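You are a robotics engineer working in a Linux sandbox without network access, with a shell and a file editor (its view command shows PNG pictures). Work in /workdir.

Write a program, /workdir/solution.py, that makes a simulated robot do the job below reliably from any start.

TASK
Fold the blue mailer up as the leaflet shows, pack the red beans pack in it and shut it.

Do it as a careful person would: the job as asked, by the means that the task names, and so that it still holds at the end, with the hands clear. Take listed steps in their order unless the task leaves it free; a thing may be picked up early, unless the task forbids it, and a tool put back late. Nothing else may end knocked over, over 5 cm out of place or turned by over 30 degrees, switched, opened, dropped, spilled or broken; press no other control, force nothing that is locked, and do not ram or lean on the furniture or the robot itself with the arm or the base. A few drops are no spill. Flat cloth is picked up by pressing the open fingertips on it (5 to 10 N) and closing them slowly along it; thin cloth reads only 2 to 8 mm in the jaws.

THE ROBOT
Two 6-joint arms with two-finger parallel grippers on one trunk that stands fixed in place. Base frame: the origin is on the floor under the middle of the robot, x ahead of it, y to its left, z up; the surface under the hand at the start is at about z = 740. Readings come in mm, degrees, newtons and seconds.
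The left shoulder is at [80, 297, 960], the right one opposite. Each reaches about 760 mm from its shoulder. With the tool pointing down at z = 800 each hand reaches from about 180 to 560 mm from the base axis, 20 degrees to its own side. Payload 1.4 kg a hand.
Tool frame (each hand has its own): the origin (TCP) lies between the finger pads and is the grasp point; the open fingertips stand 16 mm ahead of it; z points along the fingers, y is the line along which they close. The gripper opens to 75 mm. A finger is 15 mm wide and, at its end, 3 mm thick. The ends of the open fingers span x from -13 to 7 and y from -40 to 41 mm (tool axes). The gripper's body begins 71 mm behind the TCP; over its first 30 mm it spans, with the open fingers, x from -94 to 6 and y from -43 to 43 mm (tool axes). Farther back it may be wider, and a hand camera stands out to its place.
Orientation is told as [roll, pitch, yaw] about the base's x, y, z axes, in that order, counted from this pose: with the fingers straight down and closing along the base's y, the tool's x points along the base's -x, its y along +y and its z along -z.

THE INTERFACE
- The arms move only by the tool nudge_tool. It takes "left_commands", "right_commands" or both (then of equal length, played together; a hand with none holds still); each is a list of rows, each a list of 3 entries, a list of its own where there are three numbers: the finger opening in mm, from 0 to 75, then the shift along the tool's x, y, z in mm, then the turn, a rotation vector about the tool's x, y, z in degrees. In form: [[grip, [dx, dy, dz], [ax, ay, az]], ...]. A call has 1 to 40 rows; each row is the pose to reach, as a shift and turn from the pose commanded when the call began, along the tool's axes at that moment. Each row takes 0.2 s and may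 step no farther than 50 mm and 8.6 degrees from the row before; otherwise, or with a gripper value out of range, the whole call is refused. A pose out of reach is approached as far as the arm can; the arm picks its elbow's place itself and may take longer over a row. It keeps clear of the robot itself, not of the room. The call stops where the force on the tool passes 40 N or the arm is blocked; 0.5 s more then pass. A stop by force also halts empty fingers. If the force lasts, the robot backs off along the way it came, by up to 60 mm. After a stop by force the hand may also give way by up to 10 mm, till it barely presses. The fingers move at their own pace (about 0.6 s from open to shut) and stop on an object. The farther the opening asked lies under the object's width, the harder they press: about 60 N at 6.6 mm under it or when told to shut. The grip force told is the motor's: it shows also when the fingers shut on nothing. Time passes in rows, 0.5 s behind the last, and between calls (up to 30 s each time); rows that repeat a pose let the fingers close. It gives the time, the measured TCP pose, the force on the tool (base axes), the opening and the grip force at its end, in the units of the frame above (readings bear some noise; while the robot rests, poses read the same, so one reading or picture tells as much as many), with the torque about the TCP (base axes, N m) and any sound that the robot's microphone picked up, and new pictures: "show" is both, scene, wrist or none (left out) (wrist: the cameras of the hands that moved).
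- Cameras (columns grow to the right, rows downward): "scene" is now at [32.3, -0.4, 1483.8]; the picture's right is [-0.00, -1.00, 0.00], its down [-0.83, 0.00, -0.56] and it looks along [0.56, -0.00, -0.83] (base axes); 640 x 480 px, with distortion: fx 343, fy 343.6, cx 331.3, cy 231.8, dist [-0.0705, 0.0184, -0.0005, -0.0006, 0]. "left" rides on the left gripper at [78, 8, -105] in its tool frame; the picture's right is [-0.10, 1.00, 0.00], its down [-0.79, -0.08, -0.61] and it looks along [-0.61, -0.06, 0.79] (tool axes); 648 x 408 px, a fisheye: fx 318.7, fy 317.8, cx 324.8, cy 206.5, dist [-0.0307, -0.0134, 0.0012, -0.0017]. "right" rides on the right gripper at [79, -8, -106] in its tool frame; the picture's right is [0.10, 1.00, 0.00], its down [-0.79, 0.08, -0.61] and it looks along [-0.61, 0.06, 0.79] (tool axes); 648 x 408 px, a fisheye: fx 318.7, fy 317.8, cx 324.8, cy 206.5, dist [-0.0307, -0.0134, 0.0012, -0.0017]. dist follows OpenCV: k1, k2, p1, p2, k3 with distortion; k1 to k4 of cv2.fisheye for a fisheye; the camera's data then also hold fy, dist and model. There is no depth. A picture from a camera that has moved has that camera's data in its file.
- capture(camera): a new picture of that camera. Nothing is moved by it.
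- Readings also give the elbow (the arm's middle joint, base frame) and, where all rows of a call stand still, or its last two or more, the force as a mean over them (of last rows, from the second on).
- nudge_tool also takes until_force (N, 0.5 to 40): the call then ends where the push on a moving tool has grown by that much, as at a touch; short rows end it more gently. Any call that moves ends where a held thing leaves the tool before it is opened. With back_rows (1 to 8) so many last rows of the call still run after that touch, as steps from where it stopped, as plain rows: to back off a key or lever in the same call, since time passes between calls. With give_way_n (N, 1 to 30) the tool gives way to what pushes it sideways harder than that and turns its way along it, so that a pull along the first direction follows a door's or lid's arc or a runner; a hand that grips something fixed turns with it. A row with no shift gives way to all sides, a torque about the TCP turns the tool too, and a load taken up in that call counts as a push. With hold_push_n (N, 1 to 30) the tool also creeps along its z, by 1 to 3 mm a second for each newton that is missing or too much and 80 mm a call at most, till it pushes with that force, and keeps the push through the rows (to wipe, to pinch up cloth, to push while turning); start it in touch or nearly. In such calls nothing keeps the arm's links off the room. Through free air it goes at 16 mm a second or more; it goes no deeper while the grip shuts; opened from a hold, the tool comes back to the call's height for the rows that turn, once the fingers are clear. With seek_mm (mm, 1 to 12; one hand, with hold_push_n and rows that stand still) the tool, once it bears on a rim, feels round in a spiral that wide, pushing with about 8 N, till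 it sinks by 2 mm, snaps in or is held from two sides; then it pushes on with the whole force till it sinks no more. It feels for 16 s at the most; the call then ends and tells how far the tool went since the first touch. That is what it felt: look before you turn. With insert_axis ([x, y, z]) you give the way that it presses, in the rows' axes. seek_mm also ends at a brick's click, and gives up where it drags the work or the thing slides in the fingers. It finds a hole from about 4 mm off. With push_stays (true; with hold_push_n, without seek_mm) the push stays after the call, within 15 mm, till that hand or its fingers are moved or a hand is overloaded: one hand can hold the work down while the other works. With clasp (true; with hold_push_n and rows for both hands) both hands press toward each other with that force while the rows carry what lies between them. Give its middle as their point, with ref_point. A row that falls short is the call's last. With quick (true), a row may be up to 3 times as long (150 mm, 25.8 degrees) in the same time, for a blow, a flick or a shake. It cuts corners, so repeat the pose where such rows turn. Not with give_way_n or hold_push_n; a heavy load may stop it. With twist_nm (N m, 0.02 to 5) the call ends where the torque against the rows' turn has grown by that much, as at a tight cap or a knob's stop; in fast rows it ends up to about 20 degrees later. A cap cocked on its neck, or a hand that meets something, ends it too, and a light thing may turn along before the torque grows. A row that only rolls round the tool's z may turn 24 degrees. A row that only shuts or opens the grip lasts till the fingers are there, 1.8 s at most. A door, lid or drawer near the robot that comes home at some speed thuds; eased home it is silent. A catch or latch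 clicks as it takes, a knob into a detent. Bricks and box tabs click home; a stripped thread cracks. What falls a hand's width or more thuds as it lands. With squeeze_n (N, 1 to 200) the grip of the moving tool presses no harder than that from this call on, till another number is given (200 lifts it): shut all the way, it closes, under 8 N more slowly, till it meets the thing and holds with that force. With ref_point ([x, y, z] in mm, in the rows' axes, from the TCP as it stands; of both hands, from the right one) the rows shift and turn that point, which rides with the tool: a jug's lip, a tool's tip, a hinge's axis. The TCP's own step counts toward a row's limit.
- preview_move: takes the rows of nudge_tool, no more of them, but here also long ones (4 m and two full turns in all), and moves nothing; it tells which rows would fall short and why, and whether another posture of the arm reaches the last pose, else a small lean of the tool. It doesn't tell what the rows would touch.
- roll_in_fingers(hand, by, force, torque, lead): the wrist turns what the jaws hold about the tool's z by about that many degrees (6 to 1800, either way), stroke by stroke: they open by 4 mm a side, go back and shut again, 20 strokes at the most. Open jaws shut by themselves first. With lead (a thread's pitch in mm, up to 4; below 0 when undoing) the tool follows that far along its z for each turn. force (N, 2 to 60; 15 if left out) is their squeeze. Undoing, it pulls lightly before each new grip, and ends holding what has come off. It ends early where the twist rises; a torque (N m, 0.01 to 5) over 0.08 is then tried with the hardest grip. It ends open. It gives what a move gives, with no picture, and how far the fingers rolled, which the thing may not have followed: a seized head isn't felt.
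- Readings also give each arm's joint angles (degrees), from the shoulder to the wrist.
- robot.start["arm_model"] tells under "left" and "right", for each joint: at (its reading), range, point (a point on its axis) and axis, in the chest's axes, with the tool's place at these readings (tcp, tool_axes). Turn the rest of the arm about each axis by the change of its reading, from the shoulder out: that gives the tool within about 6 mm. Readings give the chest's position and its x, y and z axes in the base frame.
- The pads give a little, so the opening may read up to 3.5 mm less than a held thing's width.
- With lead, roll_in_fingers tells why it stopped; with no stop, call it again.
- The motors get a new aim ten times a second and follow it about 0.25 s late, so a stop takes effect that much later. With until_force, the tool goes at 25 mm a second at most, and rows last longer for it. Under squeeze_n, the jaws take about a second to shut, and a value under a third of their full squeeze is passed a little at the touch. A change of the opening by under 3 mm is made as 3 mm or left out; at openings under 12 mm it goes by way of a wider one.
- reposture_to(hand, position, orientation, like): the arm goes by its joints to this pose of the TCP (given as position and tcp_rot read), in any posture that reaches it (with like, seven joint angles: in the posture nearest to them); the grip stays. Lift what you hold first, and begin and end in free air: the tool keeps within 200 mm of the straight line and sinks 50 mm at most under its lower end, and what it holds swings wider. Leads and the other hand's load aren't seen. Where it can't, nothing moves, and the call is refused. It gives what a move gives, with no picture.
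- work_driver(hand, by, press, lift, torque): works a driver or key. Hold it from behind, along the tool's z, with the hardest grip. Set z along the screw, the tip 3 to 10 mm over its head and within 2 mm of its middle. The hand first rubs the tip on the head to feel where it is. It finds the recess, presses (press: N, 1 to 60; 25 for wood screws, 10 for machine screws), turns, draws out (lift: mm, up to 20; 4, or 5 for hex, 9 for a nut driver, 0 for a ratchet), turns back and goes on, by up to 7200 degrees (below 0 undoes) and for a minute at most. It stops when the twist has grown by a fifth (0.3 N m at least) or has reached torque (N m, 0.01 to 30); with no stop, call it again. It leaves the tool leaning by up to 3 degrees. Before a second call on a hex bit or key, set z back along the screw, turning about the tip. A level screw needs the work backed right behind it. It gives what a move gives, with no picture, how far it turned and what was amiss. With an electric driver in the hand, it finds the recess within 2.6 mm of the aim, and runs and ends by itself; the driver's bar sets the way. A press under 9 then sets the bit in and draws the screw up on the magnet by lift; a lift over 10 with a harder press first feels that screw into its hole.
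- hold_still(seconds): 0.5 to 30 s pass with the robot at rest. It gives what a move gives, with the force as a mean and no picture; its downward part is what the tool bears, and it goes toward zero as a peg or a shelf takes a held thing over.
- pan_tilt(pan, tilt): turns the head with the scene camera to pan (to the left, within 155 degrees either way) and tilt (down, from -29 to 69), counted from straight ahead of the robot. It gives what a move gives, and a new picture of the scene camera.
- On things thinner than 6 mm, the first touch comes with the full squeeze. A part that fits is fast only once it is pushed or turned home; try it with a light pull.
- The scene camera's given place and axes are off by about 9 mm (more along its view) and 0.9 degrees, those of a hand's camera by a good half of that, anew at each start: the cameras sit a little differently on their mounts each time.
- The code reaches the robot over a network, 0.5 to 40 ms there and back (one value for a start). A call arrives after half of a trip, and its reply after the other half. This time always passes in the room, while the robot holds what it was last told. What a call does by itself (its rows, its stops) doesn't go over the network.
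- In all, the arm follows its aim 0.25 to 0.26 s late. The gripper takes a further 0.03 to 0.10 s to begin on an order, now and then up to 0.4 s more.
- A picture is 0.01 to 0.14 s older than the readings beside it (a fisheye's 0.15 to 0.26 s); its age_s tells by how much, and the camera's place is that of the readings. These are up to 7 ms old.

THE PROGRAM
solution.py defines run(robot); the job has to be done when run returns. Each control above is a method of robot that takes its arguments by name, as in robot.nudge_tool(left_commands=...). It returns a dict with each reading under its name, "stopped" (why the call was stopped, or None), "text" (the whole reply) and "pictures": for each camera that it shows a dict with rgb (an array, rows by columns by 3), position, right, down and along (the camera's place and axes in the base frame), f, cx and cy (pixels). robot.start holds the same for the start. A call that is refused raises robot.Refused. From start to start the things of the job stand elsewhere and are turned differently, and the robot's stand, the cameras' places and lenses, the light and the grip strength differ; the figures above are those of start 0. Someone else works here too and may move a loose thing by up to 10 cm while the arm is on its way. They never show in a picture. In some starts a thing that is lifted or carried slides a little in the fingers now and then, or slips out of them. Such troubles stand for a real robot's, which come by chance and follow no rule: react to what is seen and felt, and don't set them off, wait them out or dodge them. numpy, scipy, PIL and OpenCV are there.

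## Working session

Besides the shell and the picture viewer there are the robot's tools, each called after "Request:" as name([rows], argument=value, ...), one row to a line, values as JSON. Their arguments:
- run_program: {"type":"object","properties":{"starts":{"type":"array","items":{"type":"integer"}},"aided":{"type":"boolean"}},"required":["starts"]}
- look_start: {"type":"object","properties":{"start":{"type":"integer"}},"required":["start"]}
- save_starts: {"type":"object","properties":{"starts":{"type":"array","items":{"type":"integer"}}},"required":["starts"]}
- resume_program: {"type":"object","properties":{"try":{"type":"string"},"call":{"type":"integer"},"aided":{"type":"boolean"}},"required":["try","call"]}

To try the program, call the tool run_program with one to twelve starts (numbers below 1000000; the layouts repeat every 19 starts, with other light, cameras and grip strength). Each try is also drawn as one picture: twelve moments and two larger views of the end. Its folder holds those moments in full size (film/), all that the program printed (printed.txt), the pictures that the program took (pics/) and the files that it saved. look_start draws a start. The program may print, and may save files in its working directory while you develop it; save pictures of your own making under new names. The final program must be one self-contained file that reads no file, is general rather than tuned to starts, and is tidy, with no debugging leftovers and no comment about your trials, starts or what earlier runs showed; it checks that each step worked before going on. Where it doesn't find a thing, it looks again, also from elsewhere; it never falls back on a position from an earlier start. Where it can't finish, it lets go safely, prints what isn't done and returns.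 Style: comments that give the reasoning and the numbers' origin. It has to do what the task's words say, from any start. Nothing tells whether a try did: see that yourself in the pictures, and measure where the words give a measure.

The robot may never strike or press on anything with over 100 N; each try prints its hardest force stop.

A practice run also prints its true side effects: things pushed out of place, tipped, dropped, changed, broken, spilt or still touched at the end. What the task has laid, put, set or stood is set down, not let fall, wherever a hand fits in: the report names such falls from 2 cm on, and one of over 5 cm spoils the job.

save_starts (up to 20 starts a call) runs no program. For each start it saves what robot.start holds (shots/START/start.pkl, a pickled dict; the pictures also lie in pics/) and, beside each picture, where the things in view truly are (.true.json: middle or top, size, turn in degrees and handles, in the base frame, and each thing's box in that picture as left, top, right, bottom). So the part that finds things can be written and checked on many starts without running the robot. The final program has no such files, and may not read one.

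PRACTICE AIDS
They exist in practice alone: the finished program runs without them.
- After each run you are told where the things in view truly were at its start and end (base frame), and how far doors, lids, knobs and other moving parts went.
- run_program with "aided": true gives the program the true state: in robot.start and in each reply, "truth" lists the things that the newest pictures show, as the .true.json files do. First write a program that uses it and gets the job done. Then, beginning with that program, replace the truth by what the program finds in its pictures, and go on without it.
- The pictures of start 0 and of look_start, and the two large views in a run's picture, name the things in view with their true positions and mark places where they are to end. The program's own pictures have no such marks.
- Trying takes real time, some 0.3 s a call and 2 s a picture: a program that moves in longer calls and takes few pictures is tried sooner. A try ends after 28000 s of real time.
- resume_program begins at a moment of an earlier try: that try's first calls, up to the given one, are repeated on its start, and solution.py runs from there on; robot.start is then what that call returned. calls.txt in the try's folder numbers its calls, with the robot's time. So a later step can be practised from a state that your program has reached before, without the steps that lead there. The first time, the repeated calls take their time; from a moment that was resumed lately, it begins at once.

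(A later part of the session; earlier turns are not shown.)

```bash
cd /workdir/dev; cat src/p3_pack.py src/p4_arms.py src/p5_job.py
```

```text
PACK = np.array([145., 56., 36.])  # length, width, height


def red_outlines(shot):
    """For each red patch the pixels along its rim that border on something light, and its area."""
    red, green, blue = cv2.split(shot.rgb)
    redness = red + blue - 2 * green  # nil or less on wood and on white
    pink = (np.median(green) > 235) & (red > 235) & (green < 222) & (redness > -25)  # red in an overexposed picture
    mask = (((redness > 15) | pink) & (red > blue + 25)).astype(np.uint8)
    mask = cv2.morphologyEx(mask, cv2.MORPH_CLOSE, np.ones((5, 5), np.uint8))
    dark = cv2.dilate((shot.rgb.max(2) < 60).astype(np.uint8) & (1 - mask), np.ones((7, 7), np.uint8))
    for contour in cv2.findContours(mask, cv2.RETR_EXTERNAL, cv2.CHAIN_APPROX_NONE)[0]:
        hull = cv2.convexHull(contour)  # the white label may break through the red rim
        if cv2.contourArea(hull) > 300:
            rim = np.array([p for p in contour[:, 0] if cv2.pointPolygonTest(hull, p.astype(float), True) < 1.5
                            and not dark[p[1], p[0]]], float)
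            if len(rim) > 40:
                yield rim[::len(rim) // 80 + 1], cv2.contourArea(hull)


def find_pack(shot, camera):
    """The pose of the pack on the table (x along it) and its size as it lies, or None."""
    def misfit(place, size, rim):
        corners = np.array([(x, y, z) for x in (-.5, .5) for y in (-.5, .5) for z in (0, 1)]) * size
        pixels = shot.project(app(inv(camera) @ lying(*place), corners))
        hull = pixels[cv2.convexHull(pixels.astype(np.float32), returnPoints=False)[:, 0]]
        out = unit(np.roll(hull, -1, 0) - hull)[:, ::-1] * (1, -1)
        return ((rim[:, None] - hull) * out).sum(2).max(1) + .2, cv2.contourArea(hull.astype(np.float32))

    found = []
    xs, ys = np.arange(100, 800, 4.), np.arange(-550, 450, 4.)
    grid = np.stack(np.meshgrid(xs, ys, TABLE + 20), -1).reshape(-1, 3)
    seen = shot.project(app(inv(camera), grid))
    for rim, area in red_outlines(shot):
        x, y, _ = grid[np.linalg.norm(seen - (rim.min(0) + rim.max(0)) / 2, axis=1).argmin()]
        for size in (PACK, PACK[[0, 2, 1]]):  # flat, or on its narrow side after a fall
            for yaw in (0, 45, 90, 135):
                fit = least_squares(lambda p: misfit(p, size, rim)[0], (x, y, yaw), loss='soft_l1', max_nfev=25)
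                e, expected = misfit(fit.x, size, rim)
                if .7 < area / expected < 1.2 and 100 < fit.x[0] < 800 and abs(fit.x[1]) < 550:
                    cost = abs(e).mean() + abs(np.log(area / expected)) + .3 * (size[2] > size[1])
                    found.append((cost, lying(*fit.x), size))
    best = min(found, key=lambda f: f[0], default=(np.inf,))
    return best[1:] if best[0] < 2.5 else None


# ---------------------------------------------------------------------------------------------------------------- arms
# The joints are soft: a hand pushes with a force if it is commanded as far beyond its place as that force bends them.
# So a waypoint is a pose of the fingertips' middle, an opening and the force that the hand is to push with there.

STIFFNESS = np.array([80., 80, 80, 10, 10, 10])  # N m a radian, from how far the joints give under a known push
FRICTION = np.array([.22, .7, .6, .42, .42, .38])  # degrees that each joint stays behind its command, as read
NO_FORCE = np.zeros(3)


class Arm:
    def __init__(self, hand, reading, calibration):
        self.hand, self.calibration = hand, calibration
        self.command = tool_pose(reading, hand)  # what the robot counts its rows from
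        self.command_known = True
        self.direction = np.zeros(6)  # the way each joint last moved, which tells how its friction holds it
        self.contact = TIP  # the point of the tool where forces act
        self.way = (self.tips(reading), min(reading[hand + '_opening'], 75.), NO_FORCE)

    def tips(self, reading):
        """Where the fingertips truly are."""
        q = ik(self.hand, tool_pose(reading, self.hand)) + self.calibration.joints[self.hand]
        return fk(self.hand, q) @ T(p=TIP)

    def joints(self, tips):
        return ik(self.hand, tips @ T(p=-TIP))

    def bent(self, way):
        """The joint commands that make a waypoint's pose and force, but for friction."""
        q = self.joints(way[0])
        bend = np.degrees(torques(self.hand, q, self.contact, way[2]) / STIFFNESS)
        return q - self.calibration.joints[self.hand] + bend

    def room(self, way):
        return min(room(self.bent(way)), room(self.joints(way[0])))

    def step_to(self, way):
        """The tool pose to command for the next waypoint."""
        self.direction = np.clip(self.direction + (self.joints(way[0]) - self.joints(self.way[0])) / .15, -1, 1)
        self.way = way
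        return fk(self.hand, self.bent(way) + FRICTION * self.direction)


def blend(a, b, share):
    return between(a[0], b[0], share), a[1] + (b[1] - a[1]) * share, a[2] + (b[2] - a[2]) * share


def raised(way, height):
    return T(p=(0, 0, height)) @ way[0], way[1], way[2]


def forceless(way):
    return way[0], way[1], NO_FORCE


def opened(way, opening):
    return way[0], opening, way[2]


class Arms:
    """Both arms, moved by waypoints."""

    ROW = np.array([49., 8.4])  # the longest step of a row

    def __init__(self, robot, calibration):
        self.robot, self.reading, self.clicks = robot, robot.start, 0
        self.arm = {hand: Arm(hand, self.reading, calibration) for hand in HANDS}

    def call(self, name, **arguments):
        try:
            reply = getattr(self.robot, name)(**arguments)
        except self.robot.Refused as refusal:
            raise Trouble(f'{name} was refused: {refusal}')
        self.reading = {**self.reading, 'stopped': None, 'pictures': {}, **reply}
        self.clicks += str(reply.get('heard')).count('click')
        return self.reading

    def shots(self):
        """The pictures that came with the last reply."""
        return [Shot(camera, picture, self.reading) for camera, picture in self.reading['pictures'].items()]

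    def capture(self, camera):
        return Shot(camera, self.call('capture', camera=camera)['pictures'][camera], self.reading)

    def wait(self, seconds):
        self.call('hold_still', seconds=seconds)

    def way(self, hand):
        return self.arm[hand].way

    def tips(self, hand):
        return self.arm[hand].tips(self.reading)

    def lag(self, hand):
        """From the fingertips to their waypoint."""
        return (self.way(hand)[0] - self.tips(hand))[:3, 3]

    def opening(self, hand):
        return self.reading[hand + '_opening']

    def jaws(self, hand, opening, squeeze=200):
        """Open or shut a hand where it is, and wait for the fingers. Gives the opening that they come to."""
        self.move({hand: [opened(self.way(hand), opening)]}, rest=2 if squeeze == 200 else 5, squeeze_n=squeeze)
        return self.opening(hand)

    def resync(self):
        """After a stop the robot counts from a pose that it doesn't tell. Name one anew, in free air."""
        for hand, arm in self.arm.items():
            if not arm.command_known:
                turn = Rotation.from_matrix(arm.command[:3, :3] @ DOWN).as_euler('xyz', degrees=True)
                self.call('reposture_to', hand=hand, position=arm.command[:3, 3].tolist(), orientation=turn.tolist())
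                arm.command_known = True

    def move(self, ways, step=35., rest=0, **options):
        """Take the hands through their lists of waypoints, in step, and stay for rest rows at the last ones."""
        longest = max(map(len, ways.values()))
        ways = {hand: [self.way(hand)] + w + w[-1:] * (longest - len(w)) for hand, w in ways.items()}
        path = []
        for i in range(longest):
            # At most step mm, 7 degrees and 4 N a row, so that the soft joints keep up.
            count = int(max(max(*gap(w[i][0], w[i + 1][0]) / (step, 7), np.linalg.norm(w[i + 1][2] - w[i][2]) / 4)
                            for w in ways.values())) + 1
            path += [{hand: blend(w[i], w[i + 1], k / count) for hand, w in ways.items()} for k in range(1, count + 1)]
        for hand in ways:
            if min(self.arm[hand].room(point[hand]) for point in path) < 1.5:
                raise Trouble(f"the {hand} hand can't reach")
        rows = [{hand: (self.arm[hand].step_to(way), way[1]) for hand, way in point.items()} for point in path]
        self.play(rows + rows[-1:] * rest, options)

    def play(self, rows, options):
        """Send rows, each a tool pose and an opening by hand, in as few calls as will do."""
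        for _ in range(20):
            short, last = [], {hand: self.arm[hand].command for hand in rows[0]}
            for row in rows:
                count = int(max((gap(last[hand], row[hand][0]) / self.ROW).max() for hand in row)) + 1
                short += [{hand: (between(last[hand], pose, k / count), opening)
                           for hand, (pose, opening) in row.items()} for k in range(1, count + 1)]
                last = {hand: pose for hand, (pose, _) in row.items()}
            sent, rows = short[:40], short[40:]
            arguments = {k: v for k, v in options.items() if k != 'show' or not rows}
            for hand in last:
                steps = [log6(inv(self.arm[hand].command) @ row[hand][0]) for row in sent]
                arguments[hand + '_commands'] = [[min(float(row[hand][1]), 75.), v[:3].tolist(), v[3:].tolist()]
                                                 for row, v in zip(sent, steps)]
            reply = self.call('nudge_tool', **arguments)
            for hand in last:
                self.arm[hand].command = sent[-1][hand][0]
            why = reply['stopped'] or ('a row fell short' if 'short by' in reply['text'] else None)
            if why:
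                held = {hand: (arm.command, arm.way[1]) for hand, arm in self.arm.items()}
                for hand, arm in self.arm.items():
                    arm.command, arm.command_known = tool_pose(reply, hand), False
                if 'left the tool' not in why:
                    for arm in self.arm.values():
                        arm.way = (arm.tips(reply), arm.way[1], NO_FORCE)
                    raise Trouble(why)
                # Card that gives way between the jaws counts as lost. Go on; the steps check their grips themselves.
                rows = [{**held, **row} for row in short[max(int(re.search(r'row (\d+)', why)[1]) - 1, 0):]]
            if not rows:
                return
        raise Trouble('the move is stopped again and again')


# ------------------------------------------------------------------------------------------------------------- the job

MIRROR = np.diag([1., -1, 1, 1])


def posture(p, turn=0, lean=(0, 0)):
    """A left hand's fingertips at p. At turn 0 the jaws close along y and the camera is toward the robot; at 90 they
    close along x and the camera is outward. lean tips the hand's top toward +x and +y."""
    return T(Rotation.from_rotvec((-lean[1], lean[0], 0), degrees=True).as_matrix() @ rz(-turn) @ DOWN, p)


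def waypoint(frame, hand, p, turn=0, lean=(0, 0), opening=0, pad=0, force=NO_FORCE, on=EYE):
    """A waypoint from a hand's own coordinates in a frame. With pad 1 or -1, p is the tip of the finger that is
    outward or inward at turn 0. on places the posture within the frame."""
    M = on @ posture(p, turn, lean) @ T(p=(0, -pad * opening / 2, 0))
    return (frame @ (M if hand == 'left' else MIRROR @ M @ MIRROR), opening,
            frame[:3, :3] @ (np.array(force, float) * (1, SIDE[hand], 1)))


def pressing(way, newtons, above):
    """Come down on a waypoint from above and press there."""
    return [raised(way, above), raised(way, 6)] + [(way[0], way[1], np.array([0, 0, -f])) for f in (2, newtons)]


class Job:
    """The robot, and what is known of the mailer: its frame and the angles of its creases."""

    def __init__(self, robot):
        self.calibration = Calibration()
        self.arms = Arms(robot, self.calibration)
        self.move = self.arms.move
        self.frame, self.fold = EYE, {}

    def at(self, hand, *posture_, **details):
        return waypoint(self.frame, hand, *posture_, **details)

    def own(self, hand, force):
        return self.at(hand, NO_FORCE, force=force)[2]

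    def hold(self, hand, *posture_, newtons, above):
        return pressing(self.at(hand, *posture_), newtons, above)

    def lift_off(self, hand, height=70):
        way = forceless(self.arms.way(hand))
        return [way, raised(way, height)]

    def home(self, hand):
        """Beside the mailer, clear of it, with the hand's camera on it."""
        return [self.at(hand, (-40, 220, 160), 45, (-15, 15))]

    def aside(self, hand):
        """High up, and out of the head camera's way."""
        return [waypoint(lying(0, 0, 0), hand, (270, 420, 210), 0, (0, 0), 75)]


# ------------------------------------------------------------------------------- getting to know the arms and the blank

# Postures like those of the work, from which a hand's camera sees the blank. The first ones keep well above the table,
# since the hands may then be some centimetres off.
FIRST_VIEWS = [((-50, 170, 140), 45, (-15, 15), 75), ((-40, 130, 120), 0, (10, 15), 75),
               ((10, 220, 120), 0, (5, 38), 75), ((40, 170, 120), 90, (0, 10), 75)]
CLOSE_VIEWS = [((-40, 150, 50), -15, (0, 25), 75), ((-10, 220, 50), 10, (-15, 5), 50),
               ((-20, 130, 70), 90, (-15, 30), 25), ((70, 130, 90), 110, (5, 0), 25)]


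def scan(job):
    """Find the flat blank with the head camera, the hands out of its way."""
    for pan, tilt in ((8, 62), (35, 55), (-20, 55), (8, 40)):
        job.move({hand: job.aside(hand) for hand in HANDS})
        job.arms.call('pan_tilt', pan=pan, tilt=tilt)
        shot, = job.arms.shots()
        if note_blank(job, shot):
            return
    raise Trouble("the flat mailer isn't to be seen")


def note_blank(job, shot):
    """Take the flat blank's place from a picture of the head camera."""
    calibration = job.calibration
    rough = find_blank(shot, calibration.camera(shot))
    if rough is None:
        return False
    calibration.places.append(place_of(rough))
    found = calibration.add(shot)
    job.frame = calibration.blank()
    return found


def survey(job, views):
    """Look at the blank from several postures of both hands, which tells how the arms and cameras truly stand."""
    calibration = job.calibration
    for _ in range(3):
        before, earlier = job.frame, len(calibration.sightings)
        x, y, _ = place_of(job.frame)
        for view in views:
            # A blank that lies far out is seen from as near as the hands come with ease.
            centres = {hand: lying(np.clip(x, 310, 360), s * np.clip(s * y, -140, 90), 0) for hand, s in SIDE.items()}
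            job.move({hand: [waypoint(centres[hand], hand, *view)] for hand in HANDS}, rest=2, show='wrist')
            for shot in job.arms.shots():
                calibration.add(shot)
        job.frame = calibration.blank()
        job.move({hand: job.lift_off(hand, 40) + job.aside(hand) for hand in HANDS}, show='scene')
        before, later = job.frame, len(calibration.sightings)
        if not note_blank(job, job.arms.shots()[0]):
            scan(job)
        if (gap(before, job.frame) < (3, 1)).all() and later - earlier >= len(views):
            return
        del calibration.sightings[earlier:later]  # the blank was moved meanwhile
        calibration.solve()
        job.frame = calibration.blank()
    raise Trouble("the hands' cameras don't find the mailer")


def slide(job, target):
    """Press two fingertips on the flat blank and draw it toward a place."""
    move = place_of(target) - place_of(job.frame)
    move[2] = np.clip((move[2] + 180) % 360 - 180, -40, 40)
    end = lying(*(place_of(job.frame) + move))
    ways = {}
    for hand in HANDS:
        # On the side flap, far enough out and leaning enough for the hand to reach all the way.
        options = []
        for y, lean in ((130, (0, 10)), (130, (-10, 20)), (200, (-10, 20)), (200, (-15, 35)), (200, (-20, 45))):
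            start, goal = (app(frame, (20, SIDE[hand] * y, CARD)) for frame in (job.frame, end))
            first = waypoint(T(p=start), hand, NO_FORCE, 45, lean)
            # 6 N hold the card (friction 0.65) better than the table does (0.35, which the pull has to make up for).
            pull = 6 * (.5 * (goal - start) / max(np.linalg.norm(goal - start), 8) - (0, 0, 1))
            option = [(first[0], 0, pull), (T(p=goal - start) @ first[0], 0, pull)]
            options.append((min(12, *map(job.arms.arm[hand].room, option)), option))
        ways[hand] = max(options, key=lambda o: o[0])[1]
    job.move({hand: [raised(forceless(w[0]), 100)] for hand, w in ways.items()})
    job.move({hand: pressing(forceless(w[0]), 6, 30) for hand, w in ways.items()})
    job.move(ways, step=14, rest=1)
    for _ in range(2):
        lags = {hand: job.arms.lag(hand) - job.arms.way(hand)[0][:3, 3] + ways[hand][1][0][:3, 3] for hand in HANDS}
        if max(np.linalg.norm(lag[:2]) for lag in lags.values()) > 4:
            job.move({hand: [(T(p=lag * (1, 1, 0)) @ job.arms.way(hand)[0], 0, ways[hand][1][2])]
                      for hand, lag in lags.items()}, rest=1)
    job.move({hand: [(job.arms.way(hand)[0], 0, w[1][2] * k) for k in (.6, .3, 0)] + job.lift_off(hand, 100)[1:]
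              for hand, w in ways.items()})


def bring_blank(job, target):
    for _ in range(5):
        if (gap(job.frame, target) < (7, 2)).all():
            return
        slide(job, target)
        job.move({hand: job.aside(hand) for hand in HANDS}, show='scene')
        if not note_blank(job, job.arms.shots()[0]):
            scan(job)
    raise Trouble("the flat mailer doesn't slide to where both hands reach it")


# ------------------------------------------------------------------------------------------------------------ the pack

GRIP_HEIGHT = 16.  # of the fingertips over the pack's bottom: high enough for the fingers to clear the mailer's walls
PACK_WEIGHT = np.array([0, 0, 2.5])  # 8 oz, by its label


def see_pack(job):
    """Find the pack on the table: with the head camera, else from above with the right hand's."""
    job.move({hand: job.aside(hand) for hand in HANDS})
    for spot in (None, (300, 150), (380, 280), (260, 330), (300, 0)):
        if spot:
            job.move({'right': [waypoint(lying(0, 0, 0), 'right', (*spot, 230), 0, (0, 10), 75)]}, rest=2)
        shot = job.arms.capture('right' if spot else 'scene')
        found = find_pack(shot, job.calibration.camera(shot))
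        if found:
            return found
    raise Trouble("the pack isn't to be seen")


def choose_grip(job, pack, goals, upright):
    """How the right hand takes the pack so that it can also set it down at one of the goals: the pose of the
    fingertips in the pack's frame, and that goal. upright is the weight given to keeping the hand so."""
    arm, options = job.arms.arm['right'], []
    for turn in (0, 180):
        for along in range(-40, 41, 8):
            for across in (0, -6, 6):  # the pads bear a little slant
                grip = posture((np.sign(along) * max(abs(along) - 16, 0) / 2, 0, GRIP_HEIGHT), turn, (along, across))
                for goal in goals:
                    least = min(arm.room((T(p=(0, 0, z)) @ frame @ grip, 0, NO_FORCE))
                                for frame, z in ((pack, 0), (pack, 70), (goal, 0), (goal, 80)))
                    options.append((min(least, 10) - abs(along) * (.08 + upright) - abs(across) / 2, grip, goal))
    return max(options, key=lambda o: o[0])[1:]


def take_pack(job, pack, size, goals, upright):
    """Grip the pack across its width, after a look from close above. Gives the grip, the goal and the pack's pose."""
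    for _ in range(4):
        grip, goal = choose_grip(job, pack, goals, upright)
        way = (pack @ grip, 75, NO_FORCE)
        job.move({'right': [raised(way, 70)]}, rest=2, show='wrist')
        shot, = job.arms.shots()
        before, (pack, size) = pack, find_pack(shot, job.calibration.camera(shot)) or see_pack(job)
        if (pack[:3, 0] @ before[:3, 0]) < 0:
            pack = pack @ T(rz(180))
        if (gap(before, pack) < (10, 6)).all() and np.linalg.norm(job.arms.tips('right')[:2, 3] - way[0][:2, 3]) < 15:
            break
    way = (pack @ grip, 75, NO_FORCE)
    job.move({'right': [raised(way, 40), way]}, rest=1)
    if abs(job.arms.jaws('right', 0, 12) - size[1] + 1) > 4:  # a light carton: a few times its weight, no more
        job.arms.jaws('right', 75)
        job.move({'right': [raised(way, 70)]})
        raise Trouble('the fingers missed the pack')
    return grip, goal, pack


def park_pack(job, work):
    """Set the pack down behind the right flap's place: clear of the blank and the hands, and easy to take again."""
    goals = [work @ T(rz(turn), (175, -275, 0)) for turn in (0, 180)]
    for _ in range(4):
        pack, size = see_pack(job)
        if any((gap(pack, goal) < (25, 15)).all() for goal in goals):
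            return
        try:
            grip, goal, pack = take_pack(job, pack, size, goals, 0)
        except Trouble:
            continue
        # Carried just off the table, so that it can't fall if it slips.
        carried = [(T(p=(0, 0, 9)) @ frame @ grip, 0, PACK_WEIGHT) for frame in (pack, goal)]
        down = (goal @ grip, 0, NO_FORCE)
        job.move({'right': carried + [down]}, step=25, rest=1)
        job.arms.jaws('right', 75)
        job.move({'right': [raised(opened(down, 75), 80)]})
        job.arms.resync()
    raise Trouble("the pack can't be put out of the way")


def load_pack(job):
    """Carry the pack over the side wall and set it down on the mailer's floor."""
    goals = [job.frame @ T(rz(turn), (-3, 0, CARD)) for turn in (90, -90)]
    grip, goal, pack = take_pack(job, *see_pack(job), goals, .25)
    width = job.arms.opening('right')

    def over(frame, height, x=0, y=0):
        return T(p=job.frame[:3, :3] @ (x, y, height)) @ frame @ grip, 0, PACK_WEIGHT

    job.move({'right': [over(pack, 10), over(pack, 84), over(goal, 86, -22, -110), over(goal, 82, -5)]})
    down = goal @ grip
    job.move({'right': [over(goal, 32), over(goal, 4), (down, 0, -PACK_WEIGHT / 2)]}, step=20, rest=1)
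    job.arms.jaws('right', width + 8)
    job.move({'right': [(over(goal, z, x)[0], width + 8, NO_FORCE) for z, x in ((42, 0), (82, -7))]})


def prepare(job):
    """Get to know the arms, and bring the blank to where both hands reach all of it."""
    scan(job)
    # Between the beam in front of the robot and the limit of the wrists; else as near as may be to where it lay.
    work = lying(np.clip(job.frame[0, 3], 322, 338), 60, 0)
    survey(job, FIRST_VIEWS)
    park_pack(job, work)
    bring_blank(job, work)
    survey(job, CLOSE_VIEWS)
```

```bash
cd /workdir/dev; cat src/p6_walls.py src/p7_sides.py
```

```text
# --------------------------------------------------------------------------------------------- the front and back walls
# A crease first resists with about 2 N m a metre, breaks at 15 to 20 degrees and then springs back to about 0.6 of
# the angle that it was held at. So every fold that is to stand upright is first bent to about 150 degrees and held.

FRONT, BACK = -1, 1


def by_wall(side, angle, up, y, out):
    """A point by the front or back wall at an angle: up along it from its crease, and out from it."""
    c, s = cs(angle)
    return np.array([side * (WALL_X + up * c + out * s), y, MID + up * s - out * c])


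def wall_force(side, angle, newtons):
    c, s = cs(angle)
    return newtons * np.array([-side * s, 0, c])


def on_flap(x, crease, angle, reach, z=.5):
    """A point of a side flap that is turned by an angle about a crease at (y, z) = (crease, z)."""
    c, s = cs(angle)
    return np.array([x, crease + reach * c, z + reach * s])


def flap_force(angle, along, across):
    """A force on such a flap: along it toward the crease, and across it in the way that it turns."""
    c, s = cs(angle)
    return np.array([0, -along * c - across * s, across * c - along * s])


def slant(angle):
    """The direction that leans outward from upright by an angle."""
    return np.array([0, *cs(angle)[::-1]])


def pinch(job, hand, squeeze):
    """Shut the fingers on a panel, and make sure that it is between them."""
    width = job.arms.jaws(hand, 0, squeeze)
    if not 1 < width < CARD + 3:
        raise Trouble('the fingers missed the card')


def settle(job, hand, most):
    """Push harder or less till the fingertips are at their waypoint."""
    for _ in range(4):
        pose, opening, force = job.arms.way(hand)
        lag = job.arms.lag(hand) @ unit(force)
        if abs(lag) < 1.5:
            return
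        job.move({hand: [(pose, opening, unit(force) * np.clip(np.linalg.norm(force) + .4 * lag, .3, most))]}, rest=1)


def curl(job, hand, x, lean, top):
    """Lift the end of a flat side flap: a fingertip presses against its cut edge and takes it up by friction.
    The tip leans so that its lower corner leads, else it rides over the edge."""
    def way(p, force=NO_FORCE, angle=0):
        return job.at(hand, p, lerp(angle, (15, 40), (8, 0)), (lerp(angle, (15, 40), (7, lean)), 11 - .3 * angle),
                      28, 1, force)

    def end(angle, out=0):
        return on_flap(x, 164, angle, END_Y - 164 + out)

    job.move({hand: [way((x, END_Y + 8, 90)), way((x, END_Y + 8, 30))]})
    job.move({hand: [way((x, END_Y + 7, 8)), way(end(0, 6), (0, 0, -1))]
              + [way(end(0), force) for force in ((0, -1, -3), (0, -6, -5), (0, -6, -1))]
              + [way(end(a), flap_force(a, 6, min(a / 6, 2.5)), a) for a in (2, 5, 10, 15, 20, *range(28, top + 1, 8))]},
             step=8)
    job.move({hand: [way(end(top - 12), flap_force(top - 12, 3.6, 0), top - 12), way(end(top / 2 + 4, 4), angle=20),
                     way(end(top / 2 - 3, 12))]})


def tilted(angle):
    """The floor's pose when it is turned up about the back wall's crease."""
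    return inv(panel_frames({'back': angle})['back'])


def tilt_floor(job):
    """No finger gets under the front wall as it lies. So stand the end of the left flap up as a handle, and turn the
    floor up by it while the back wall is held down; the crease then keeps the front edge off the table."""
    def pusher(angle):
        lean = lerp(angle, (50, 90), (15, 0))
        p = on_flap(0, 164 + angle / 64, angle, 64.5, MID) - lerp(angle, (25, 90), (15, 26)) * slant(lean)
        return job.at('left', p, 0, (lerp(angle, (25, 90), (4, -18)), lean), lerp(angle, (60, 90), (40, 24)), 1,
                      flap_force(angle, lerp(angle, (25, 50, 90), (1.5, 2.5, 0)), lerp(angle, (25, 50), (0, 1.5))))

    def handle(angle, effort=1.):
        force = effort * min(angle / 15, 1) * tilted(angle)[:3, :3] @ (1, 0, 2)
        return job.at('left', (0, 164, 40), 0, (-18, 0), force=force, on=tilted(angle))

    job.move({'left': [job.at('left', (0, END_Y + 8, 90), 8, (6, 8), 28, 1)],
              'right': job.hold('right', (72, 25, 5), 70, (10, 35), newtons=25, above=60)})
    curl(job, 'left', -4, 0, 52)
    job.move({'left': [job.at('left', (0, 233, 7), 0, (4, 15), 40, 1), *map(pusher, range(20, 91, 7)),
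                       opened(handle(0), 24)]})
    pinch(job, 'left', 35)
    job.move({'left': [handle(a) for a in (5, 10, 15, 22, 29, 35)]}, rest=3)
    job.move({'left': [handle(25, .5), handle(17, 0)]})
    job.arms.jaws('left', 50)
    job.move({'left': [raised(job.arms.way('left'), 45)]})


def on_front(job, floor, angle, opening=0, down=0, up=34, y=33):
    """The left hand's fingers about the front wall, with the floor tilted by an angle."""
    panel = tilted(floor) @ panel_frames({'front': angle})['front']
    return job.at('left', NO_FORCE, 90, (0, 38), opening, force=(0, 0, -down),
                  on=panel @ T(ry(-90), (-WALL_X - up, y, MID)))


def fold_front(job):
    """Get a finger under the lifted front edge, raise it till the wall can be pinched, and fold it over while the
    floor is laid down again."""
    def under_edge(angle, along=0, across=0, out=0):
        (c, s), lean, length = cs(angle), lerp(angle, (10, 65), (-7, -25)), WALL_X + 116.7
        p = (WALL_X - (length + out) * c, 33, .5 + length * s) - lerp(angle, (15, 65), (15, 28)) * ry(lean)[:, 2]
        return job.at('left', NO_FORCE, 90, (0, lerp(angle, (0, 55), (5, 38))), 40, -1,
                      (along * c + across * s, 0, across * c - along * s), T(ry(lean), p))

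    job.move({'left': [job.at('left', (-70, 150, 135), 45, (-5, 10), 40, -1), raised(under_edge(10, out=10), 85),
                       under_edge(10, out=10)]})
    job.move({'left': [under_edge(a, lerp(a, (12, 22, 40, 65), (0, 3.5, 2, 0)), lerp(a, (15, 30), (0, 2)))
                       for a in (10, 16, 22, 30, 37, 44, 51, 58, 65)]})
    job.move({'left': [on_front(job, 65, 0)]}, squeeze_n=45)
    pinch(job, 'left', 45)
    job.move({'right': job.lift_off('right') + job.home('right')})
    job.move({'left': [on_front(job, floor, angle, 0, min(angle / 10, 3)) for floor, angle in
                       ((58, 10), (50, 22), (40, 35), (30, 50), (20, 65), (10, 80), (0, 90))]})
    job.move({'left': [on_front(job, 0, angle, 0, 6) for angle in (100, 110, 120, 130)]})
    job.move({'left': [on_front(job, 0, angle, 0, 6) for angle in (115, 100, 87, 75)]})


def back_pusher(job, angle, effort=1.):
    """The right hand behind the lid. It slides toward the wall as that goes over, or the lid's crease would yield."""
    p = by_wall(BACK, angle, lerp(angle, (95, 125, 145), (190, 130, 84)), 55, lerp(angle, (40, 90, 130), (20, 10, 4)))
    return job.at('right', p, 0, (lerp(angle, (60, 120), (-25, 0)), lerp(angle, (80, 130), (62, 45))),
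                  force=wall_force(BACK, angle, effort * lerp(angle, (22, 35, 100, 130, 150), (0, 1.2, 1.2, 2, 3.5))))


def front_pusher(job, angle, effort=1.):
    return job.at('right', by_wall(FRONT, angle, 50, 45, lerp(angle, (60, 90, 150), (9, 4, 2.5))), 90, (-14, 12),
                  force=wall_force(FRONT, angle, effort * lerp(angle, (65, 95, 135, 150), (0, 3, 3.5, 5.5))))


def under_lid(job):
    """The right hand goes under the lid, which stands off the table while the left one holds the floor down."""
    job.move({'right': [job.at('right', (212, 185, 110), 0, (-25, 50)), job.at('right', (232, 115, 40), 0, (-25, 62)),
                        job.at('right', (232, 55, 40), 0, (-25, 62)), back_pusher(job, 24)]})
    job.move({'left': [on_front(job, 0, 75)]})
    job.arms.jaws('left', 36)
    job.move({'left': [on_front(job, 0, 75, 36, up=90), job.at('left', (-30, 130, 100), 45, (0, 30), 10)]})


def hold_flap(job):
    job.move({'left': job.hold('left', (15, 152, 5), 0, (0, 30), newtons=25, above=70)})


def overbend_back(job):
    job.move({'right': [back_pusher(job, angle) for angle in (*range(25, 136, 10), 143, 150)]})
    settle(job, 'right', 8)
    job.arms.wait(11)  # the crease creeps for about so long
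    job.move({'right': [back_pusher(job, angle, lerp(angle, (90, 150), (0, 1))) for angle in range(140, 69, -11)]
              + [job.at('right', (110, 170, 190), 0, (-20, 55)), job.at('right', (-20, 215, 170), 45, (-10, 25))]})


def overbend_front(job):
    job.move({'right': [job.at('right', (-85, 110, 120), 90, (-14, 12)), raised(front_pusher(job, 55), 45),
                        front_pusher(job, 55)]})
    job.move({'right': [front_pusher(job, angle) for angle in (68, 80, 92, 104, 116, 128, 138, 148)]})
    settle(job, 'right', 10)
    job.arms.wait(11)
    job.move({'right': [front_pusher(job, angle, lerp(angle, (90, 150), (0, 1))) for angle in range(135, 69, -13)]
              + [raised(front_pusher(job, 70, 0), 45), job.at('right', (-70, 130, 130), 70, (-14, 12))]})


def shift(job, target):
    """Draw the mailer to a place by its front wall."""
    job.move({'left': [on_front(job, 0, 87, 36, up=100, y=20), on_front(job, 0, 87, 36, y=20)]})
    pinch(job, 'left', 35)
    job.frame = target
    job.move({'left': [on_front(job, 0, 87, down=1, y=20)]}, step=20, rest=1)
    job.arms.jaws('left', 36)
    job.move({'left': [on_front(job, 0, 87, 36, up=100, y=20)]})


# --------------------------------------------------------------------------------------------- the ears and the sides

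def by_ear(side, angle, reach, out, z):
    """A point beside an ear of an upright wall, and the direction that folds it in."""
    c, s = cs(angle)
    normal = np.array([side * c, s, 0])
    return np.array([side * WALL_X, EAR_Y, z]) + reach * np.array([-side * s, c, 0]) + out * normal, -normal


def path_at(table, angle):
    """The row of a table (first column: an angle) for an angle, interpolated."""
    return [lerp(angle, np.array(table)[:, 0], column) for column in np.array(table).T[1:]]


# How a fingertip takes an ear round. It climbs while the ear swings to the middle and comes down again beyond it,
# which keeps the wall upright; else the ear's lower edge would jam on the flap.
#             angle reach out   z  turn    lean   force
EAR_PATH = {
    BACK: [(-20, 36, 7, 18, -15, -2, 45, 0), (20, 36, 7, 20, -15, -12, 45, 2.6), (55, 38, 7, 26, -5, -27, 43, 1.4),
           (75, 42, 7, 30, 45, -33, 38, 1), (95, 38, 6, 32, 90, -24, 36, .9), (125, 34, 5, 24, 90, -21, 34, .8),
           (160, 34, 3, 14, 90, -23, 31, .8)],
    FRONT: [(-20, 41, 4, 14, 90, -18, 16, 0), (0, 41, 4, 14, 90, -18, 16, 0), (15, 42, 6, 16, 90, -18, 22, 2.2),
            (30, 42, 9, 23, 90, -15, 31, 1.5), (45, 41, 9, 29, 90, -12, 37, 1), (60, 39, 9, 34, 90, -8, 40, 1),
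            (90, 35, 8, 38, 90, -3, 40, .8), (120, 33, 10, 28, 90, 0, 36, .8), (140, 32, 9, 21, 90, 3, 36, .8),
            (162, 30, 7, 14, 90, 5, 36, .8)]}


def ear_pusher(job, hand, side, angle, effort=1., highest=99):
    reach, out, z, turn, *lean, newtons = path_at(EAR_PATH[side], angle)
    p, inward = by_ear(side, angle, reach, out, min(z, highest))
    return job.at(hand, p, turn, lean, force=effort * newtons * inward)


def hold_floor(job, hand, spot):
    """Press on the floor between the walls. Each spot keeps this hand clear of the other's work."""
    p, turn, lean = {'wide': ((0, 62, 5), 90, (-6, 31)), 'narrow': ((-23, 48, 5), 0, (-16, 6)),
                     'middle': ((2, 28, 5), 90, (-9, 31))}[spot]
    return job.hold(hand, p, turn, lean, newtons=25, above=85)


def fold_back_ear(job, hand):
    job.move({hand: [job.at(hand, (20, 190, 110), 10, (-5, 35)), job.at(hand, (78, 180, 70), -15, (-2, 45)),
                     job.at(hand, (78, 150, 35), -15, (-2, 45))]
              + [ear_pusher(job, hand, BACK, a) for a in (-20, -5, 10, 25, 40, 55, 65, 75, 85, 95, 110, 125, 140, 160)]})
    job.arms.wait(3)
    job.move({hand: [ear_pusher(job, hand, BACK, a, effort, 16) for a, effort in ((140, .6), (125, .3), (110, 0), (95, 0))]
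              + [job.at(hand, (18, 130, 25), 90, (-18, 36)), job.at(hand, (-15, 150, 70), 90, (-10, 28))]})


def fold_front_ear(job, hand):
    job.move({hand: [raised(ear_pusher(job, hand, FRONT, -20), 54)]
              + [ear_pusher(job, hand, FRONT, a) for a in (-20, 0, 8, 15, 22, 30, 45, 60, 75, 90, 105, 120, 140, 152, 162)]})
    job.arms.wait(4)
    job.move({hand: [ear_pusher(job, hand, FRONT, a, effort, 16) for a, effort in ((140, .6), (120, .3), (100, 0), (80, 0))]
              + [job.at(hand, (-20, 140, 90), 90, (-5, 30))]})


def right_back_wall(job, hand):
    """Folding an ear drags its wall open a little; a touch brings it back upright."""
    def way(angle, newtons):
        return job.at(hand, by_wall(BACK, angle, 115, 78, 7), 0, (6, 45), force=wall_force(BACK, angle, newtons))

    job.move({hand: [job.at(hand, (60, 215, 130), 0, (0, 40)), job.at(hand, (125, 170, 110), 0, (2, 45)),
                     way(62, 0), way(72, 0), way(82, .6), way(92, 1.2)]}, rest=2)
    job.move({hand: [way(85, .5), way(75, 0), way(62, 0), job.at(hand, (120, 175, 110), 0, (2, 45)),
                     job.at(hand, (20, 200, 120), 20, (0, 35))]})


def right_front_wall(job, hand):
    def way(angle, newtons):
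        return job.at(hand, by_wall(FRONT, angle, 50, 80, 5), 90, (-8, 30), force=wall_force(FRONT, angle, newtons))

    above = job.at(hand, (-75, 120, 100), 90, (-8, 28))
    job.move({hand: [above, way(62, 0), way(78, 0), way(85, 1), way(93, 2)]}, rest=2)
    job.move({hand: [way(85, .5), way(75, 0), way(62, 0), above, job.at(hand, (-40, 200, 110), 30, (-8, 25))]})


def roll_flap(job, hand, start):
    """Roll the curled end of a flap right over onto the rest, so that it keeps a hook of about 100 degrees.
    While the end rises the finger overhangs it and presses it toward its crease, or the flap's root would yield."""
    def way(angle, effort=1.):
        lean, z = lerp(angle, (15, 45, 75, 105, 135), (28, 14, 2, 2, 24)), MID + angle / 60
        if angle < 106:
            p = on_flap(-20, 170, angle, 61.5, z) - lerp(angle, (10, 20, 45, 105), (11, 15, 14, 21)) * slant(lean - 18)
        else:
            p = on_flap(-20, 167, angle, lerp(angle, (105, 150), (41, 44)), z) - flap_force(angle, 0, 3.5)
        force = flap_force(angle, lerp(angle, (10, 20, 45, 75, 105, 130), (0, 3, 3, 2, 1, 0)),
                           lerp(angle, (10, 25, 75, 120, 165, 178), (0, 2.5, 2.8, 2, 1.5, 6)))
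        return job.at(hand, p, 0, (lerp(angle, (25, 90), (-5, -17)), lean), force=effort * force)

    beside = (T(p=job.own(hand, (0, 12, 0))) @ way(start - 2)[0], 0, NO_FORCE)
    job.move({hand: [raised(beside, 60 if start > 30 else 20)]}, rest=2)
    job.move({hand: [beside] + [way(a) for a in (12, 20, 27, 36, 46, 56, 66, 76, 90, 105) if a >= start]})
    job.move({hand: [way(a) for a in (120, 135, 150, 165, 178)]}, rest=12)
    job.move({hand: [way(165, .8), way(145, .5), way(125, .2), way(110, 0), job.at(hand, (-15, 175, 55), 0, (-12, 15)),
                     job.at(hand, (-10, 195, 80), 0, (-5, 20)), job.at(hand, (-10, 210, 110), 0, (-5, 25))]})


def stand_flap(job, hand, length=70.5):
    """Stand the hooked flap up: lift its nose by friction, get a pad under it and push it upright."""
    def nose(angle, force, out=0, z=0):
        return job.at(hand, on_flap(-34, OUTER_Y, angle, length + out, z + .5), -8,
                      (lerp(angle, (5, 30), (-9, -17)), lerp(angle, (5, 35), (16, 26))),
                      lerp(angle, (2, 28), (40, 66)), 1, force)

    def lift(angle):
        return flap_force(angle, 6, lerp(angle, (0, 18, 35), (0, 3.3, 2)))

    def under(angle, out=0):
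        lean = lerp(angle, (45, 88), (45, 25))
        if angle < 45:
            p = on_flap(-16, OUTER_Y, angle, length + out) - 12 * slant(lean)
        else:
            p = on_flap(-16, OUTER_Y, angle, lerp(angle, (45, 88), (58, 53)), MID) - flap_force(angle, 0, MID)
        force = flap_force(angle, lerp(angle, (10, 20, 45), (0, .7, 0)), lerp(angle, (10, 20), (0, 1.3)))
        return job.at(hand, NO_FORCE, 0, (-19, 0), lerp(angle, (10, 25), (70, 73)), 1, force, T(rx(-lean), p))

    job.move({hand: [nose(0, NO_FORCE, 31, 80), nose(0, NO_FORCE, 19, 45), nose(0, NO_FORCE, 11, 20)]})
    job.move({hand: [nose(0, NO_FORCE, 9, 7), nose(0, (0, 0, -1), 7, .9)]
              + [nose(0, force, 0, .9) for force in ((0, -1, -3), (0, -6, -4), (0, -6, -1))]
              + [nose(a, lift(a)) for a in (2, 5, 10, 15, 20, 27, 34)]}, step=9, rest=2)
    job.move({hand: [nose(25, lift(25) / 2), nose(16, NO_FORCE, 3), nose(12, NO_FORCE, 12), under(11, 12)]})
    job.move({hand: [under(a) for a in (11, 18, 26, 35, 45, 55, 66, 77, 88)]})


def astride_side(job, hand, inner, outer, force, x=20, lean=-41):
    """The jaws over a side wall, with the tips of the inner and the outer finger at these (y, z)."""
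    (y, z), (dy, dz) = np.add(inner, outer) / 2, np.subtract(outer, inner)
    return job.at(hand, NO_FORCE, 0, (lean, 0), np.hypot(dy, dz), 0, force,
                  T(rx(np.degrees(np.arctan2(dz, dy))), (x, y, z)))


def lock_flap(job, hand):
    """Close the jaws round the hooked flap, which takes its end down inside the ears, and press its ridge with the
    palm till both tabs click into the floor's slots. The hand leans far back, so that the palm reaches the ridge."""
    def way(z, opening, newtons):
        return job.at(hand, (20, EAR_Y, z), 0, (-41, 0), opening, 0, (.2 * newtons, 0, -newtons))

    job.move({hand: [astride_side(job, hand, (54, 80), (100, 55), (0, -1, 0), -16, -19),
                     astride_side(job, hand, (54, 82), (100, 54), (1, -1, 0), -4, -33),
                     astride_side(job, hand, (54, 82), (100, 54), (1, -1, 0))]}, rest=1)
    job.move({hand: [astride_side(job, hand, *row) for row in (
        ((56, 62), (100, 46), (0, -.5, -.5)), ((60, 50), (100, 39), (0, 0, -1)), ((66, 38), (100, 32), (0, 0, -1.5)),
        ((72, 27), (100, 25), (0, -.5, -1.5)))]}, step=7, rest=1)
    arms = job.arms
    arms.clicks, arms.arm[hand].contact = 0, PALM
    # The tabs meet the slots when the wall is as thick as its three layers and their play.
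    for opening in (9.3, 8.3, 10.2):
        job.move({hand: [way(21, opening, 1)]}, rest=5, squeeze_n=40)
        for newtons in (16, 22, 28, 33):
            if arms.clicks < 2:
                job.move({hand: [way(12, opening, newtons)]}, rest=2)
        job.move({hand: [way(16, opening, 0)]})
        if arms.clicks >= 2:
            break
    arms.jaws(hand, 26)
    arms.arm[hand].contact = TIP
    job.move({hand: [way(30, 30, 0), job.at(hand, (5, 95, 80), 0, (-35, 0), 30),
                     job.at(hand, (-20, 160, 120), 10, (-25, 10), 30)]})
```

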